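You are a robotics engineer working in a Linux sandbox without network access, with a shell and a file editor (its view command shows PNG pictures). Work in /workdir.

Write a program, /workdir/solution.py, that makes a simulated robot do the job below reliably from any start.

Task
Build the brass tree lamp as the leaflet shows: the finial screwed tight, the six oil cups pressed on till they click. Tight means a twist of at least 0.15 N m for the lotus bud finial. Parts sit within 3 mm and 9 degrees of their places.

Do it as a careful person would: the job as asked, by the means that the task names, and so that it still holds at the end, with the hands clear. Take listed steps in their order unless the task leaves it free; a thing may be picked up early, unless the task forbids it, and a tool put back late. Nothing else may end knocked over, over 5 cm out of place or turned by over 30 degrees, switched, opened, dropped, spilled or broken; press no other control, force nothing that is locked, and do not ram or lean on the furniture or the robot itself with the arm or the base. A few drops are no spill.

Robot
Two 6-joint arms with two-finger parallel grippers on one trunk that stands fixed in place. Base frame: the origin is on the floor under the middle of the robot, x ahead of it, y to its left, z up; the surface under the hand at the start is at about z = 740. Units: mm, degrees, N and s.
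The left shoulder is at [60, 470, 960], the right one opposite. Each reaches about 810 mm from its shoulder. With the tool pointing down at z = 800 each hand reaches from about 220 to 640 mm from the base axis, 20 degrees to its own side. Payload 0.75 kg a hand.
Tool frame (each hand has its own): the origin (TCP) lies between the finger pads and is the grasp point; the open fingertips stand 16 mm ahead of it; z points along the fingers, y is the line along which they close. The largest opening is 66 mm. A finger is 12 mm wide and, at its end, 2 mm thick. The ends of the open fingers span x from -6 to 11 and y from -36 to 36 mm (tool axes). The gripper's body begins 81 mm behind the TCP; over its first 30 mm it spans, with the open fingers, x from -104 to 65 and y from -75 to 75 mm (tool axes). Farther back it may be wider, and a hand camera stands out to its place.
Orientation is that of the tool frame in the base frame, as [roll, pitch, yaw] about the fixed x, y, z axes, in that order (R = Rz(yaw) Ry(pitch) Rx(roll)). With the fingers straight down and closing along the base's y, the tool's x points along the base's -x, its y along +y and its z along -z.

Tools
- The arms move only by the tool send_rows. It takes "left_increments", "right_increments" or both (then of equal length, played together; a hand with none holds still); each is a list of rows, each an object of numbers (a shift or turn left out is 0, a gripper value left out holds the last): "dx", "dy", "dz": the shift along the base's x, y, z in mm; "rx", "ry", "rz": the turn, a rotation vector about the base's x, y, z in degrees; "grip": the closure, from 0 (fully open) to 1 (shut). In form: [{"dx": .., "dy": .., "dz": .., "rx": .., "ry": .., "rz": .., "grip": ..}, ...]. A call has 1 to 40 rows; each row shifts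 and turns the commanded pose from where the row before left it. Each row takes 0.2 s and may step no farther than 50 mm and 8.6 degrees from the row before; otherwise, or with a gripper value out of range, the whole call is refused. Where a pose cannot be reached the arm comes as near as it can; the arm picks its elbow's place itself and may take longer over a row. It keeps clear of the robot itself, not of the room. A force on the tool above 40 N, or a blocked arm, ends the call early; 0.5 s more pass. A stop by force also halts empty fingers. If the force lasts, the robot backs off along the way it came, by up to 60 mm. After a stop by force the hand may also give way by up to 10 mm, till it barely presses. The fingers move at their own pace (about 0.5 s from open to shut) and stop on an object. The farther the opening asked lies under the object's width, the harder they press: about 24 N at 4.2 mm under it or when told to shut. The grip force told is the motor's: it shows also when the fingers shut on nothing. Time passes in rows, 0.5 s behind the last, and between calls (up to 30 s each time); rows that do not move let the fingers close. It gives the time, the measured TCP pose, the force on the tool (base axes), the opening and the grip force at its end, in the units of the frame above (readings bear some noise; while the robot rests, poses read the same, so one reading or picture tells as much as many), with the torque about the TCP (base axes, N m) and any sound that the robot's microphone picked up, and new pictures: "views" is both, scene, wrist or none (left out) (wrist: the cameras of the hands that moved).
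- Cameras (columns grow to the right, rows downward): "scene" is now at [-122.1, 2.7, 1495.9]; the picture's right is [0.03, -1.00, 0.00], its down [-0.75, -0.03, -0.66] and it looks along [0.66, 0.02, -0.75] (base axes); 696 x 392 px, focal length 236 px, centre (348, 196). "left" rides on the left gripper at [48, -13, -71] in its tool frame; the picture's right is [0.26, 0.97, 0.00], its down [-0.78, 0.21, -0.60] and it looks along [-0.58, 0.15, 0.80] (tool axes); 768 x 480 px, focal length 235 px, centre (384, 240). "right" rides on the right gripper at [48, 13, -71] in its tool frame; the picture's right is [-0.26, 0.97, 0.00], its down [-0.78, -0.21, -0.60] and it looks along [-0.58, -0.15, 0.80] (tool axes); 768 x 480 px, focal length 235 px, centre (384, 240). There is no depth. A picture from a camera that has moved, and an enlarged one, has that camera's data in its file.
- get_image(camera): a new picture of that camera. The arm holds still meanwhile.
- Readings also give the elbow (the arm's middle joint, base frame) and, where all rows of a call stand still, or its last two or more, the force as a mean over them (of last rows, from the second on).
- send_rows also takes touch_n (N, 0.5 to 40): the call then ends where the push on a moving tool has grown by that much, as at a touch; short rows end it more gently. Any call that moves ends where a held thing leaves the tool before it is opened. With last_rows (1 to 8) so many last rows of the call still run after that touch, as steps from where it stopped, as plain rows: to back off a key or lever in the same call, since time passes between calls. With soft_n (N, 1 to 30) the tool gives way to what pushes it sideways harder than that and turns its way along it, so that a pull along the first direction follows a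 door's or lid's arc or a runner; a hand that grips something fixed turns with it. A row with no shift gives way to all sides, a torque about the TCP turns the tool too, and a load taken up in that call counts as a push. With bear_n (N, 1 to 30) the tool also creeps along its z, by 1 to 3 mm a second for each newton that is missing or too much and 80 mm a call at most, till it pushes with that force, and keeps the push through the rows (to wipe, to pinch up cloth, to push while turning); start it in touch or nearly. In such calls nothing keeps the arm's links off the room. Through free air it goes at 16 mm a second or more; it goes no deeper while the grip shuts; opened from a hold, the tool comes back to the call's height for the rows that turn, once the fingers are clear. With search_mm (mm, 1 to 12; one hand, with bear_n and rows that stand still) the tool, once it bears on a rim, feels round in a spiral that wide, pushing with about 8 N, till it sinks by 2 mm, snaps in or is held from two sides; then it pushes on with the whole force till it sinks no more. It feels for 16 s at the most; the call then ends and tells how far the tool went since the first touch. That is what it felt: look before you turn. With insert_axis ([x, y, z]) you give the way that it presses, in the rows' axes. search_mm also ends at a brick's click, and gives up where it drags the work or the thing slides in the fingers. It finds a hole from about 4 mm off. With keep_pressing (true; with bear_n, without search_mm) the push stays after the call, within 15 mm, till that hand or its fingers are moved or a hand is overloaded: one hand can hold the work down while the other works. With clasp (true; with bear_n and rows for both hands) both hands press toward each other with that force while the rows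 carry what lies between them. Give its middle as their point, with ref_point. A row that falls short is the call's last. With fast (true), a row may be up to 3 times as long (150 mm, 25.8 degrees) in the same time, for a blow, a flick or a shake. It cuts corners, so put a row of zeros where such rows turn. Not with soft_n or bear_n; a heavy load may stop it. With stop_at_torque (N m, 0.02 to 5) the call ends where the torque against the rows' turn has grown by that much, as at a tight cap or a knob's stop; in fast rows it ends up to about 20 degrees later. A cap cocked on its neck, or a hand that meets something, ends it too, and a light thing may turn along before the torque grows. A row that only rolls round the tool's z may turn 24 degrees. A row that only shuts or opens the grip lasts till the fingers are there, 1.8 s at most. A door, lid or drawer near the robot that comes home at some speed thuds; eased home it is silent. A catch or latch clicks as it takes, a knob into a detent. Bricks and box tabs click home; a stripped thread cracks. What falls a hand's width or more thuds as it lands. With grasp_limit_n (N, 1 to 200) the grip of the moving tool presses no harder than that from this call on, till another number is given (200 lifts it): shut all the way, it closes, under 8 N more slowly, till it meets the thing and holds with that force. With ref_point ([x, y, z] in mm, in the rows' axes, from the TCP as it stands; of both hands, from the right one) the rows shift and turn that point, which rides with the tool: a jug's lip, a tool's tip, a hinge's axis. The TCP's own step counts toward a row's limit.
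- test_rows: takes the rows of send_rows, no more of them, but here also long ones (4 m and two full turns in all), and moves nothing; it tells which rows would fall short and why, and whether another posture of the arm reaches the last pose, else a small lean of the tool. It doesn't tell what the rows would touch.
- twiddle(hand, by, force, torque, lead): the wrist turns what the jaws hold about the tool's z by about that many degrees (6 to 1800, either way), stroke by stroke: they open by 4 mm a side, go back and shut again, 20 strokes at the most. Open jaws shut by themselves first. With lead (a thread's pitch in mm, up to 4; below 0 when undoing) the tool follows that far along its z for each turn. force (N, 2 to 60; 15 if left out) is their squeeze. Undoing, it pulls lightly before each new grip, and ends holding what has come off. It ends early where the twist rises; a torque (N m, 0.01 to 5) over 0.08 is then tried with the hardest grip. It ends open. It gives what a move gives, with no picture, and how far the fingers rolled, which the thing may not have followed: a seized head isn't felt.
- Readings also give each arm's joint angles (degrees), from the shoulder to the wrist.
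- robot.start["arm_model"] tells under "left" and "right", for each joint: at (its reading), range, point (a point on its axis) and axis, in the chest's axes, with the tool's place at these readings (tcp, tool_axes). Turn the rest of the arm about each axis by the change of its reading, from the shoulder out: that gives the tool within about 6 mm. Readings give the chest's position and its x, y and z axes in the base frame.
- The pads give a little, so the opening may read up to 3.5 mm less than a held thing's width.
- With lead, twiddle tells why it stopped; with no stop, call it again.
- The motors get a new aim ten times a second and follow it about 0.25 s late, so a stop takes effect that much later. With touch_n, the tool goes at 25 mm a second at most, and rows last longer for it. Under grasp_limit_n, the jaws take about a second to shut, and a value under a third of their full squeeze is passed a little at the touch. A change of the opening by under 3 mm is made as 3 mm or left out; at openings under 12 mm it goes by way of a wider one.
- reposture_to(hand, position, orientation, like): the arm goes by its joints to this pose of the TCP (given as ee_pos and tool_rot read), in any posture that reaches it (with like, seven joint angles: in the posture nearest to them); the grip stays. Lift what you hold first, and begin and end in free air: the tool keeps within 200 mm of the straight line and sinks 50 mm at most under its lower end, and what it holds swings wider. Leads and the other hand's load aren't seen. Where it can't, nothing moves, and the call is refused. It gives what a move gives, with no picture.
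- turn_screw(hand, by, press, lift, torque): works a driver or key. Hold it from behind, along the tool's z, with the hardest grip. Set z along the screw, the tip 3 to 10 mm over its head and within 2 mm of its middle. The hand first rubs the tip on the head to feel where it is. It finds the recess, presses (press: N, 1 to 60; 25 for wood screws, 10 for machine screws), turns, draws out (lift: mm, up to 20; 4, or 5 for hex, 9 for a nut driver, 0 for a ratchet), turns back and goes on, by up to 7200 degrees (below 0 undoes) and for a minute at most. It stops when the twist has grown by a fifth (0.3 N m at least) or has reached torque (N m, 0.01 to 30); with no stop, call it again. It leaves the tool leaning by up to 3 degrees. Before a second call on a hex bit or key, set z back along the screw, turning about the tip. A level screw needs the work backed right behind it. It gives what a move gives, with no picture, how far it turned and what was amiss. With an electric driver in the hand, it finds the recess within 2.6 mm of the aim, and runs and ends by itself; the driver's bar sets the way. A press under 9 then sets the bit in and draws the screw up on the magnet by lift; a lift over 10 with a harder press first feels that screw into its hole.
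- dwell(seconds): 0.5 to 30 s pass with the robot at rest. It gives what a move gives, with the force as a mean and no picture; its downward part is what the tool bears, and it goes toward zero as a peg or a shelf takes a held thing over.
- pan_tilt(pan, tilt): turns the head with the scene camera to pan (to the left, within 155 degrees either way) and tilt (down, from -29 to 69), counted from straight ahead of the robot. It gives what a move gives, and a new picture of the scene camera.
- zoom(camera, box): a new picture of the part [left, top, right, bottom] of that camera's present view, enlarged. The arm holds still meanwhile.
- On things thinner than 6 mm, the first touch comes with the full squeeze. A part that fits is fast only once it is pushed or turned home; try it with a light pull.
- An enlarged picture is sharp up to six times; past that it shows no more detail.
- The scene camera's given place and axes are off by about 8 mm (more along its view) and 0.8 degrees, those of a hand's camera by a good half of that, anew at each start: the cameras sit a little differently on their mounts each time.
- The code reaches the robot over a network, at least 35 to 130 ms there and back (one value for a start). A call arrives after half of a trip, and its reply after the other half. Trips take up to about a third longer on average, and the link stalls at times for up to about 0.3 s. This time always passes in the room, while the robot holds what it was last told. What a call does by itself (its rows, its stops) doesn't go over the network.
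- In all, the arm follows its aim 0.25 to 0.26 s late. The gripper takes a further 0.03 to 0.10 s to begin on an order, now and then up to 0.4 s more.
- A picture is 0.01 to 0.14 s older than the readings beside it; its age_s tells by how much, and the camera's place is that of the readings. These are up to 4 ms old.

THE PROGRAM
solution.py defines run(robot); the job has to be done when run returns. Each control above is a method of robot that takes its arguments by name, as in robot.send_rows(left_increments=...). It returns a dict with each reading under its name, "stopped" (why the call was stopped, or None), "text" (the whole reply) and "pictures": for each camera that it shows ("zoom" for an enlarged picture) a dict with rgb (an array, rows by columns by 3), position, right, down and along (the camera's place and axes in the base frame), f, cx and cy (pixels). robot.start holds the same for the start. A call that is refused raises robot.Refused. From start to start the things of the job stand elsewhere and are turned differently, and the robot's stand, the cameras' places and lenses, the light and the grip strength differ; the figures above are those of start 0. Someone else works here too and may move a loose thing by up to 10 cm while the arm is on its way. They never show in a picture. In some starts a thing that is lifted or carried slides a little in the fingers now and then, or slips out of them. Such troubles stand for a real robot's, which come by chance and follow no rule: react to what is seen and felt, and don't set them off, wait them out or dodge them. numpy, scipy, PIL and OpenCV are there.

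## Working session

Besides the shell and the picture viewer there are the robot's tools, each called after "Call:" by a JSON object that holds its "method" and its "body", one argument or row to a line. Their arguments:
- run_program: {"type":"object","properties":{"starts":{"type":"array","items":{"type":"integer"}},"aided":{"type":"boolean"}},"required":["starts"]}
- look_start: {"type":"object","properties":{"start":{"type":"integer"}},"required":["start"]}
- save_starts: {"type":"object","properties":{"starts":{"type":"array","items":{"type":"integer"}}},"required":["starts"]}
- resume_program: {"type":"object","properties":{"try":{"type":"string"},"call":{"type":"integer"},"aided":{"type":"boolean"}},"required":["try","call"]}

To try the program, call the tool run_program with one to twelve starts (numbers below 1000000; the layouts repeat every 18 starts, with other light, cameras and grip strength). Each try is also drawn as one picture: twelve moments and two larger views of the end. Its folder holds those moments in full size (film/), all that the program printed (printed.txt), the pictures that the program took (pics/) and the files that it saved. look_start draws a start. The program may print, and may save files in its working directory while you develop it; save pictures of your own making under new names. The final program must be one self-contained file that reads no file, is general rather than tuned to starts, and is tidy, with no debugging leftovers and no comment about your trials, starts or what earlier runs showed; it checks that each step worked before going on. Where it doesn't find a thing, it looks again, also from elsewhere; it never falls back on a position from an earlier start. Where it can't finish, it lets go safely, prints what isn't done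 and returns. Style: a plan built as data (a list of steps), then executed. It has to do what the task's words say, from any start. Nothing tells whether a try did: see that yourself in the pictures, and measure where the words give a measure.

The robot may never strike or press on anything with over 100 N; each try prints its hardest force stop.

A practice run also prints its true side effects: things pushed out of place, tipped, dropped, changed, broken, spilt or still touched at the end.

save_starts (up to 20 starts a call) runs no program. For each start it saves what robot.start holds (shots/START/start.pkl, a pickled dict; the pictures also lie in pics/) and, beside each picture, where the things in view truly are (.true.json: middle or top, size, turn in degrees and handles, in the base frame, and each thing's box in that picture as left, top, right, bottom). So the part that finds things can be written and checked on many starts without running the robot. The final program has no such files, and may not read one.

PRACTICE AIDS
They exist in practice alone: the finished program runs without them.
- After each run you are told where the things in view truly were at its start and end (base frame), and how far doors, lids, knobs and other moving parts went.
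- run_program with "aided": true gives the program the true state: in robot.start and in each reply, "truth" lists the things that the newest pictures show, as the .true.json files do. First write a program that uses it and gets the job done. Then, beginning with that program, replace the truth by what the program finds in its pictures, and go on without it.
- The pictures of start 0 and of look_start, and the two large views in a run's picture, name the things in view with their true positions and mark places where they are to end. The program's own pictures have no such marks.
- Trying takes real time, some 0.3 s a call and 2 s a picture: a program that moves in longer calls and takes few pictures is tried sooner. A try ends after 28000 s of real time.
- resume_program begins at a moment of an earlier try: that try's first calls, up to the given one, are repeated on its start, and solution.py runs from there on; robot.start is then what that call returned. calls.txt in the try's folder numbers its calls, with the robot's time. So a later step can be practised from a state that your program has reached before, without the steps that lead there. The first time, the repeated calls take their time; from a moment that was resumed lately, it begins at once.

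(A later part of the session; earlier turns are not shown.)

View /workdir/m.png

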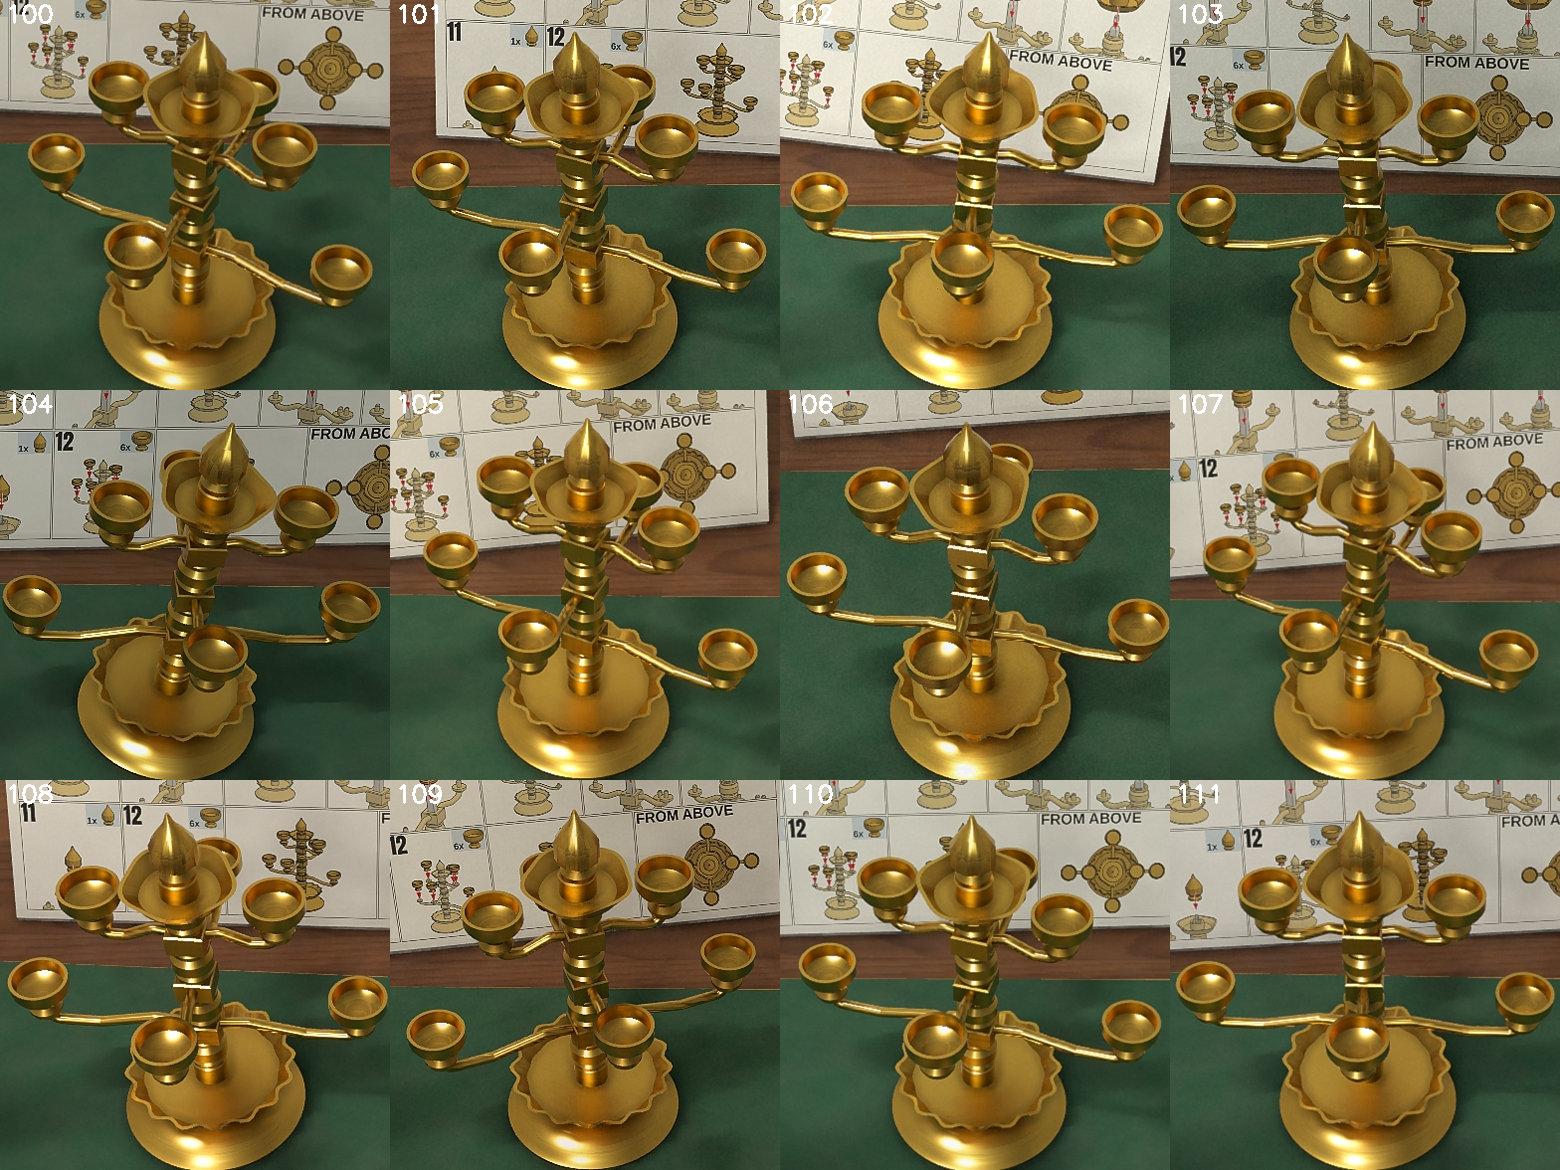

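```bash
cd /workdir; ls; cmp solution.py /tmp/final_042.py && echo same; wc -l solution.py; python3 -m py_compile solution.py && echo compiles; grep -n -i -E "open\(|pickle|truth|debug|\.save\(|imwrite|start [0-9]" solution.py | head -20; ls -d tries/* 2>/dev/null | tail -15
```

```text
a.txt
b.txt
build.py
dev
lg
m.png
m2.png
mont.py
pics
runs
shots
solution.py
src
start0
tr
same
2553 solution.py
compiles
```

```bash
cd /workdir; find . -maxdepth 3 -name printed.txt | sort | tail -14; sed -n 1,40p solution.py
```

```text
./runs/040_start904/printed.txt
./runs/041_start57/printed.txt
./runs/042_start100/printed.txt
./runs/042_start101/printed.txt
./runs/042_start102/printed.txt
./runs/042_start103/printed.txt
./runs/042_start104/printed.txt
./runs/042_start105/printed.txt
./runs/042_start106/printed.txt
./runs/042_start107/printed.txt
./runs/042_start108/printed.txt
./runs/042_start109/printed.txt
./runs/042_start110/printed.txt
./runs/042_start111/printed.txt
"""Builds the brass tree lamp.

The arms and cameras are first calibrated against each other on the table. Each part is then found by fitting
its shape to the pictures, and taken with a grasp that is planned to suit both where it lies and where it goes.
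PLAN, at the end of this file, lists the steps; each one is checked, and tried again if it did not work.
"""
from collections import Counter, namedtuple
from contextlib import contextmanager
from functools import cached_property, lru_cache, partial
from itertools import islice, product, starmap

import cv2
import numpy as np
from scipy.linalg import block_diag
from scipy.sparse.csgraph import dijkstra
from scipy.spatial import ConvexHull, KDTree
from scipy.spatial.transform import Rotation

HANDS = ("left", "right")
SIDE = {"left": 1, "right": -1}
X, Y, Z = np.eye(3)


class Trouble(Exception):
    """A step did not work out."""


SETBACKS = (Trouble, ValueError, LookupError, cv2.error)  # a fit or a choice among nothing raises one of the last three


# ---------------------------------------------------------------- poses
# A pose is a 4 x 4 matrix; lengths are in mm and angles in degrees.

def pose(position=(0, 0, 0), rotation=np.eye(3)):
    result = np.eye(4)
    result[:3, :3], result[:3, 3] = rotation, position
    return result


def inverse(frame):
```

```bash
cd /workdir; for s in 102 111; do echo "== $s"; ls runs/042_start$s; tail -40 runs/042_start$s/printed.txt | cut -c1-260; done; ls runs/042_start102/film | tail -5
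```

```text
== 102
calls.txt
film
film.png
pics
printed.txt
solution.py
Trouble (put the middle arm on the rod at (0, 0, 118)): stopped in row 5 (left hand): the held thing left the tool; the commanded pose is now the measured one
The lamp is built.
== 111
calls.txt
film
film.png
pics
printed.txt
solution.py
Trouble (put the bead on the rod at (0, 0, 134)): the bead is not properly in the fingers
Trouble (set a cup on its peg at (0, -79.5, 134)): stopped in row 5 (right hand): the held thing left the tool; the commanded pose is now the measured one
The lamp is built.
07_973s.png
08_1136s.png
09_1327s.png
10_1635s.png
11_1908s.png
```

```bash
cd /workdir; for s in 100 101 102 103 104 105 106 107 108 109 110 111; do echo "== $s"; cat runs/042_start$s/printed.txt | cut -c1-200 | head -20; done
```

```text
== 100
Trouble (put the bead on the rod at (0, 0, 50)): the bead is not where it was
The lamp is built.
== 101
The lamp is built.
== 102
Trouble (put the middle arm on the rod at (0, 0, 118)): stopped in row 5 (left hand): the held thing left the tool; the commanded pose is now the measured one
The lamp is built.
== 103
Trouble (put the top bowl on the rod at (0, 0, 202)): stopped in row 6 (right hand): the held thing left the tool; the commanded pose is now the measured one
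Trouble (put the top bowl on the rod at (0, 0, 202)): what was taken for a top bowl looks different from close by
Trouble (put the finial on the rod at (0, 0, 224)): the finial sticks on the rod
The lamp is built.
== 104
Trouble (put the middle arm on the rod at (0, 0, 118)): the middle arm is not where it was
Trouble (set a cup on its peg at (-103.5, 0, 92)): the cup has shifted in the fingers
The lamp is built.
== 105
The lamp is built.
== 106
The lamp is built.
== 107
Trouble (put the top bowl on the rod at (0, 0, 202)): the top bowl is not where it was
The lamp is built.
== 108
The lamp is built.
== 109
Trouble (put the long arm on the rod at (0, 0, 76)): stopped in row 4 (left hand): the held thing left the tool; the commanded pose is now the measured one
Trouble (set a cup on its peg at (103.5, 0, 92)): stopped in row 4 (right hand): the held thing left the tool; the commanded pose is now the measured one
The lamp is built.
== 110
The lamp is built.
== 111
Trouble (put the bead on the rod at (0, 0, 134)): the bead is not properly in the fingers
Trouble (set a cup on its peg at (0, -79.5, 134)): stopped in row 5 (right hand): the held thing left the tool; the commanded pose is now the measured one
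The lamp is built.
```

View /workdir/runs/042_start102/film.png

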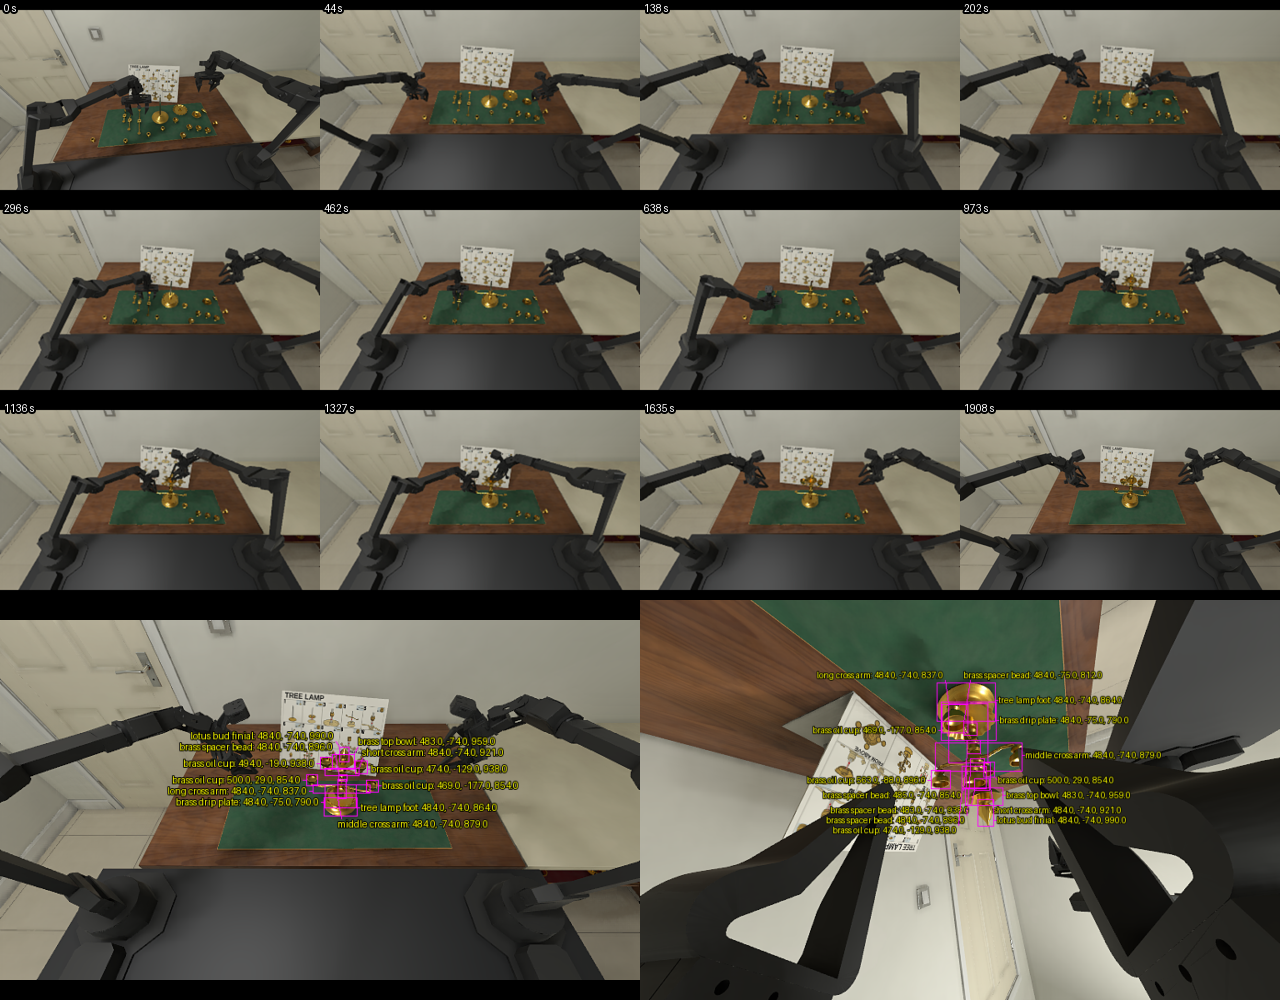

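View /workdir/runs/042_start111/film.png

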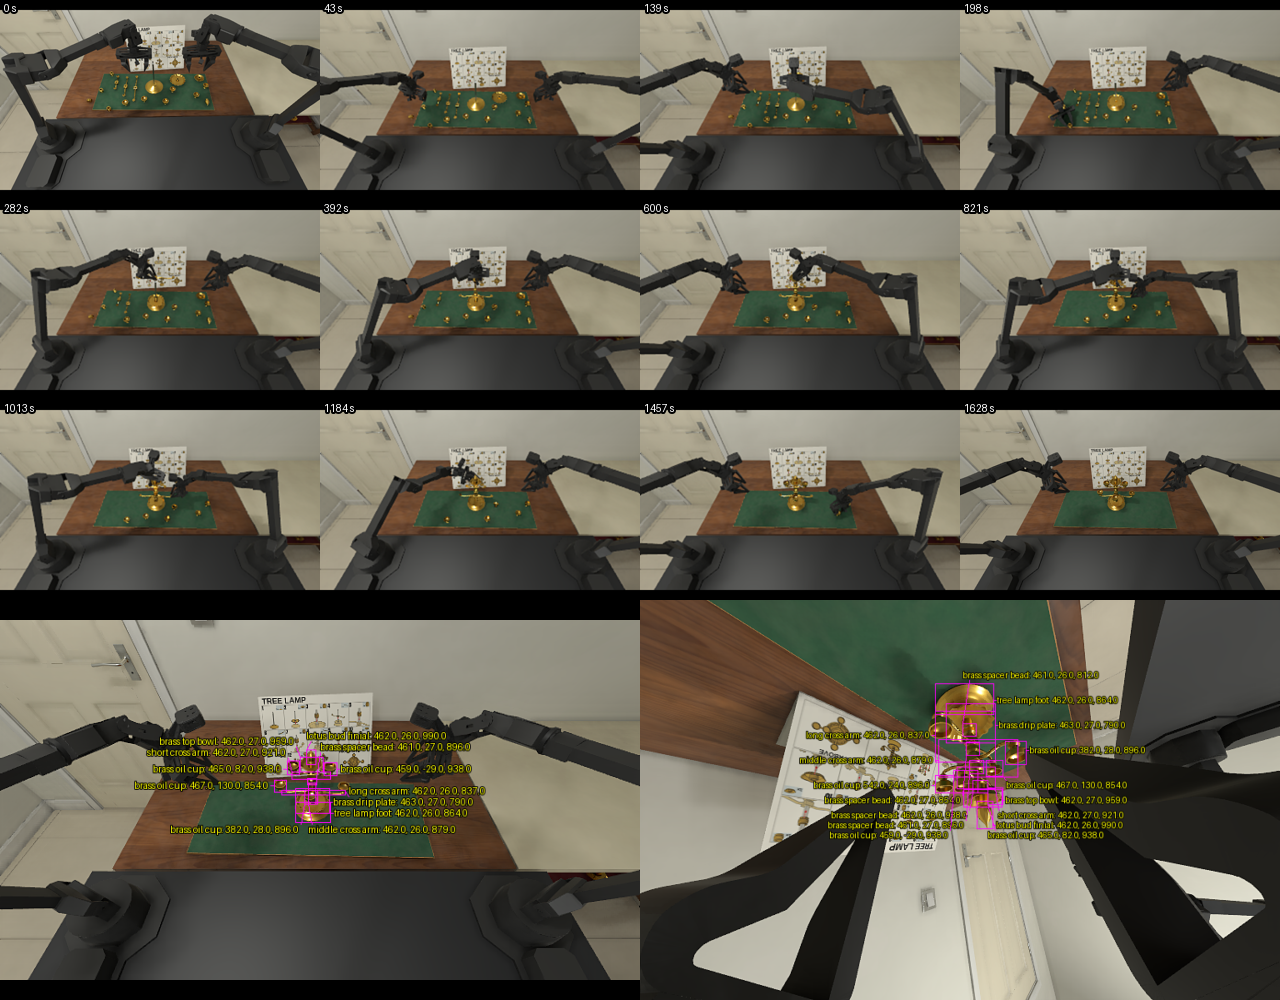

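```bash
cd /workdir; for s in 100 101 102 103 104 105 106 107 108 109 110 111; do echo -n "$s: "; grep -c -i -E "snap|click" runs/042_start$s/calls.txt; done; head -5 runs/042_start102/calls.txt | cut -c1-300; tail -5 runs/042_start102/calls.txt | cut -c1-300; grep -n -i -E "turn(ed)?_foot|def .*foot|22" solution.py | head -30
```

```text
100: 0
101: 0
102: 0
103: 0
104: 0
105: 0
106: 0
107: 0
108: 0
109: 0
110: 0
111: 0
1 4.9 s send_rows
2 6.1 s pan_tilt
3 6.3 s zoom
4 6.5 s zoom
5 6.6 s zoom
1280 1905.8 s send_rows
1281 1907.3 s send_rows
1282 1907.4 s zoom
1283 1907.6 s zoom
1284 1907.8 s zoom
164:        return min((q - self.low).min() - 8, (self.high - q).min() - 8, q[4] - 17, 108 - q[4], q[2] - 22)
174:TABLE_AREA = np.array([[220.0, -620.0], [800.0, 620.0]])
280:    return plain & (red < -0.22), plain & (red > 0.17) & (red > -0.65 * blue)
743:    (16, -1, 9, 0, 2.5), (-30, -19, 17, 4.5, 24), (-50, -28, 27, 6.5, 30), (-74, -22, 22, 7, 30))
762:        np.concatenate([block((-18, 22), (-76, 76), (-72,)), block((-30, 30), (-76, 76), (-96, -104))]),
763:        block((-41, 22), (-30, 30), (-85, -205)),
806:    glint = np.minimum((green - 185) / 25, (np.minimum(red, green) - blue - 22) / 15)
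807:    glare = (green - 222) / 14
1017:    angles = np.radians(yaws[:, None] + [45, 135, 225, 315])
1229:GRIPS = {"drip plate": Grip(15.5, 23.4, 42), "top bowl": Grip(15, 22.4, 35), "bead": Grip(14, 26.8, 43),
1278:        reach = np.abs(end - start) @ np.radians([600, 550, 450, 220, 260, 150]) * 0.6 + 1e-6
1553:        for margin, pace in ((22, 1.1), (12, 0.7), (5, 0.4)):
2036:        best = max(starmap(fitted, product((0, -10, 10, -22, 22), (-4, 0, 4, 8))), key=lambda fit: fit.support)
2396:def turn_foot(shop, step):
2399:    goal = min((0, 12, -12, 22, -22), key=lambda by: trouble_with_cups(shop, spun(first, by)) + abs(by) / 12)
2491:TURN_FOOT = Skill("turn the {} within reach", turn_foot, stands_free)
2512:    Step(TURN_FOOT, "foot"),
2524:    Step(THREAD, "finial", (0, 0, 224)),
```

```bash
cd /workdir; sed -n 2360,2553p solution.py
```

```text
    lamp.parts += [step.part() for step in PLAN[:PLAN.index(until)] if step.skill in (THREAD, SET_ON_PEG)]
    return lamp


def trouble_with_cups(shop, frame):
    """How awkward the cups will be to press if the lamp stands at a pose."""
    return sum(min(plan_pressing(shop.spaces(lamp.things()), lamp.placed(step.part())).cost, 20)
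               for step in PLAN if step.skill is SET_ON_PEG for lamp in [foreseen(frame, step)])


def twist_rod(shop, by):
    """Turns the foot by its rod, taking some of its weight meanwhile."""
    rig, frame, opening = shop.rig, shop.lamp.frame, GRIPS["rod"].opening
    spaces, options = shop.spaces([thing for thing in shop.things() if thing.kind != "rod"]), []
    for hand, lean, face in product(HANDS, (25, 40, 55, 70), range(0, 360, 90)):
        tools = [spun(frame, face + part) @ hold("rod", lean) for part in np.linspace(0, by + 3 * np.sign(by), 8)]
        cost = spaces[hand].strain([withdrawn(tools[0]), tools[0], tools[-1], withdrawn(tools[-1])], opening)
        options.append(Option(cost, hand, tools, 0))
    cost, hand, tools, _ = min(options)
    if cost == np.inf:
        return
    shop.go(hand, shop.posture(hand, withdrawn(tools[0])))
    shop.sight_lamp(0)
    if length((shop.lamp.frame - frame)[:3, 3]) > 4:
        raise Trouble("the foot is not where it was")
    rig.settle(hand, tools[0])
    if abs(rig.grip(hand, 0) - GRIPS["rod"].width) > 4:
        raise Trouble("the rod is not properly in the fingers")
    rig.move({hand: [shop.posture(hand, shifted(tool, Z * 1.5)) for tool in tools]}, push=-4, rest=2)
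    rig.slide(hand, tools[-1], touching=True)
    rig.grip(hand, opening)
    shop.lamp.frame = spun(frame, by / 2)
    rig.slide(hand, withdrawn(tools[-1]))
    shop.go_home(hand)


def turn_foot(shop, step):
    """Turns the foot a little, if a cup's place would else be hard to reach behind the lamp."""
    first = shop.lamp.first_frame
    goal = min((0, 12, -12, 22, -22), key=lambda by: trouble_with_cups(shop, spun(first, by)) + abs(by) / 12)
    for _ in range(3):
        rest = goal - turn_between(first, shop.lamp.frame)[2]
        if abs(rest) > 5:
            twist_rod(shop, rest)
            shop.sight_lamp(25)


def stands_free(shop, step):
    """Whether the foot is seen to stand there; the job is tried however far it has followed."""
    return bool(shop.check_lamp())


def in_the_way(shop):
    """The loose parts that could not be taken once the lamp has grown, each with what will then be round it."""
    for thing in shop.loose:
        step = [step for step in PLAN if step.kind == thing.kind and step.skill in (THREAD, SET_ON_PEG)][-1]
        lamp = foreseen(shop.lamp.frame, step)
        later = [other_thing for other_thing in shop.loose
                 if other_thing.kind not in (part.kind for part in lamp.parts)]
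        things = lamp.things() + [other_thing for other_thing in later if other_thing is not thing]
        if not table_options(shop.spaces(things), thing, all_grasps(thing.grasp)):
            yield thing, lamp


def way_out(shop, thing, lamp):
    others = shop.things(but=thing)
    return relay(shop, others + lamp.things(), thing, thing.side_rest if thing.tilt > 45 else 0,
                 any_options(shop.spaces(others), thing), easy_grasps(thing.kind))


def make_room(shop, step):
    """Moves loose parts out from where the lamp's arms will be over them."""
    for thing, lamp in list(in_the_way(shop)):
        plan = thing in shop.loose and way_out(shop, thing, lamp)
        for _ in range(3):
            if plan is None and thing.kind in PEG_REACH and drag(shop, thing):
                thing = shop.look_for(thing.kind)[0]
                plan = way_out(shop, thing, lamp)
        if plan:
            take(shop, thing, plan.take)
            put_down(shop, plan.take.hand, [plan.via])
            shop.go_home(plan.take.hand)


def survey_table(shop, step):
    """Whether all that was moved lies where it will be in reach."""
    shop.refresh()
    return not shop.mishap


# ---------------------------------------------------------------- after a mishap

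def disengage(shop, hand):
    """Gets a hand out into free air, with its part if it still holds that."""
    rig, tool = shop.rig, shop.rig.tool(hand)
    if shop.loads[hand] and not holds(shop, hand):
        shop.loads[hand] = None
    if shop.loads[hand]:
        place = apply(inverse(shop.lamp.frame), shop.held(hand).frame[:3, 3])
        rise = ROD_TOP + 2 * HOVER - place[2] if length(place[:2]) < 15 else 25 if tool[2, 3] < MAT + 260 else 0
        rig.slide(hand, shifted(tool, Z * max(rise, 0)), 6.0, touching=True)
        return
    space = shop.space(hand, shop.things())
    if space.gap(rig.joints(hand), rig.arms[hand].width) < 16:
        width = rig.grip(hand, min(rig.arms[hand].width + 16, OPEN), grasp_limit_n=FULL_GRIP)
        ways = (withdrawn(tool), backed(tool, 45), shifted(tool, -45 * tool[:3, 2]), shifted(tool, Z * 45))
        free = [way for way in ways if space.strain(between(tool, way, 3), width, least=2) < np.inf]
        rig.slide(hand, max(free, key=lambda way: space.gap(shop.posture(hand, way), width), default=ways[1]), 8.0)


def recover(shop):
    """Frees both hands, leaves what they hold on the mat and takes them home."""
    for _ in range(3):
        try:
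            for hand in HANDS:
                disengage(shop, hand)
            for hand in sorted(HANDS, key=lambda hand: bool(shop.loads[hand])):
                if shop.loads[hand]:
                    load = shop.loads[hand]
                    put_down(shop, hand, (place for rest in load.shape.rests for place in islice(
                        free_places(shop, load.kind, rest, shop.things(), [hand]), 150)))
                shop.go_home(hand)
            return
        except SETBACKS as trouble:
            print("While clearing up:", trouble)


# ---------------------------------------------------------------- the plan

Skill = namedtuple("Skill", "words act check")
FIND = Skill("find the {} and the parts", set_up, is_found)
TURN_FOOT = Skill("turn the {} within reach", turn_foot, stands_free)
MAKE_ROOM = Skill("make room round the {}", make_room, survey_table)
THREAD = Skill("put the {} on the rod", thread, is_on_rod)
TIGHTEN = Skill("screw the {} tight", tighten, is_tight)
SET_ON_PEG = Skill("set a {} on its peg", set_on_peg, is_on_peg)
PRESS_HOME = Skill("press the {} till it clicks", press_home, has_clicked)


class Step(namedtuple("Step", "skill kind place yaw", defaults=((0, 0, 0), 0))):
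    """place: of the part's underside in the lamp's frame, whose x points about to the robot's left."""

    def part(self):
        return Thing(self.kind, pose(self.place, turn(Z * self.yaw)))

    def __str__(self):
        return f"{self.skill.words.format(self.kind)} at {self.place}"


CUP_PLACES = ((0, -79.5, 134), (55.5, 0, 176), (-55.5, 0, 176), (0, 79.5, 134), (103.5, 0, 92), (-103.5, 0, 92))
PLAN = [
    Step(FIND, "foot"),
    Step(TURN_FOOT, "foot"),
    Step(MAKE_ROOM, "foot"),
    Step(THREAD, "drip plate", (0, 0, 32)),
    Step(MAKE_ROOM, "foot"),
    Step(THREAD, "bead", (0, 0, 50)),
    Step(THREAD, "long arm", (0, 0, 76)),
    Step(THREAD, "bead", (0, 0, 92)),
    Step(THREAD, "middle arm", (0, 0, 118), yaw=90),
    Step(THREAD, "bead", (0, 0, 134)),
    Step(THREAD, "short arm", (0, 0, 160)),
    Step(THREAD, "bead", (0, 0, 176)),
    Step(THREAD, "top bowl", (0, 0, 202)),
    Step(THREAD, "finial", (0, 0, 224)),
    Step(TIGHTEN, "finial", (0, 0, 218)),
    *(Step(skill, "cup", place) for place in CUP_PLACES for skill in (SET_ON_PEG, PRESS_HOME)),
]
ATTEMPTS = 6


def carry_out(shop, step):
    """Tries a step till its check bears it out; returns whether it did."""
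    for _ in range(ATTEMPTS):
        shop.mishap = False
        for action in (step.skill.act, step.skill.check):
            try:
                if action(shop, step):
                    return True
            except SETBACKS as trouble:
                print(f"Trouble ({step}): {trouble}")
                shop.mishap = True
                recover(shop)
    return False


def run(robot):
    shop = Workshop(robot)
    for index, step in enumerate(PLAN):
        if not carry_out(shop, step):
            recover(shop)
            print("Not done:", "; ".join(map(str, PLAN[index:])))
            return
    print("The lamp is built.")
```

```bash
cd /workdir; ls runs/042_start105/pics | head -5; ls runs/042_start105/pics | wc -l; ls runs/042_start105/pics | grep -c true; ls runs/042_start105/film; ls runs | tr '\n' ' '; ls tr lg | head -40
```

```text
000_left.json
000_left.png
000_right.json
000_right.png
000_scene.json
864
0
00_0s.png
01_43s.png
02_126s.png
03_180s.png
04_282s.png
05_396s.png
06_604s.png
07_832s.png
08_1025s.png
09_1199s.png
10_1476s.png
11_1717s.png
002_start5 003_start5 004_start5 005_start1 005_start5 006_start1 006_start2 006_start3 006_start5 007_start10 007_start16 007_start3 007_start5 008_start5 009_start5 010_start5 011_start5 012_start5 013_start5 014_start5 014_start7 015_start5 016_start5 017_start5 018_start5 019_start16 019_start2 019_start5 019_start7 020_start5 021_start5 022_start5 023_start5 024_start5 025_start5 026_start5 027_start5 028_start5 029_start5 030_start5 031_start5 032_start5 033_start5 034_start18 034_start19 034_start20 034_start21 034_start22 034_start24 035_start18 035_start19 035_start20 035_start21 035_start22 035_start24 036_start20 036_start23 036_start25 036_start26 036_start27 036_start28 036_start29 036_start34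 036_start35 037_start30 037_start31 037_start32 037_start33 037_start36 037_start37 037_start41 037_start46 037_start53 038_start38 038_start39 038_start40 038_start44 038_start49 038_start54 038_start55 038_start64 038_start71 038_start906 039_start42 039_start43 039_start45 039_start47 039_start48 039_start50 039_start51 039_start52 040_start56 040_start57 040_start58 040_start59 040_start60 040_start61 040_start62 040_start63 040_start901 040_start904 041_start57 042_start100 042_start101 042_start102 042_start103 042_start104 042_start105 042_start106 042_start107 042_start108 042_start109 042_start110 042_start111 lg
tr
```

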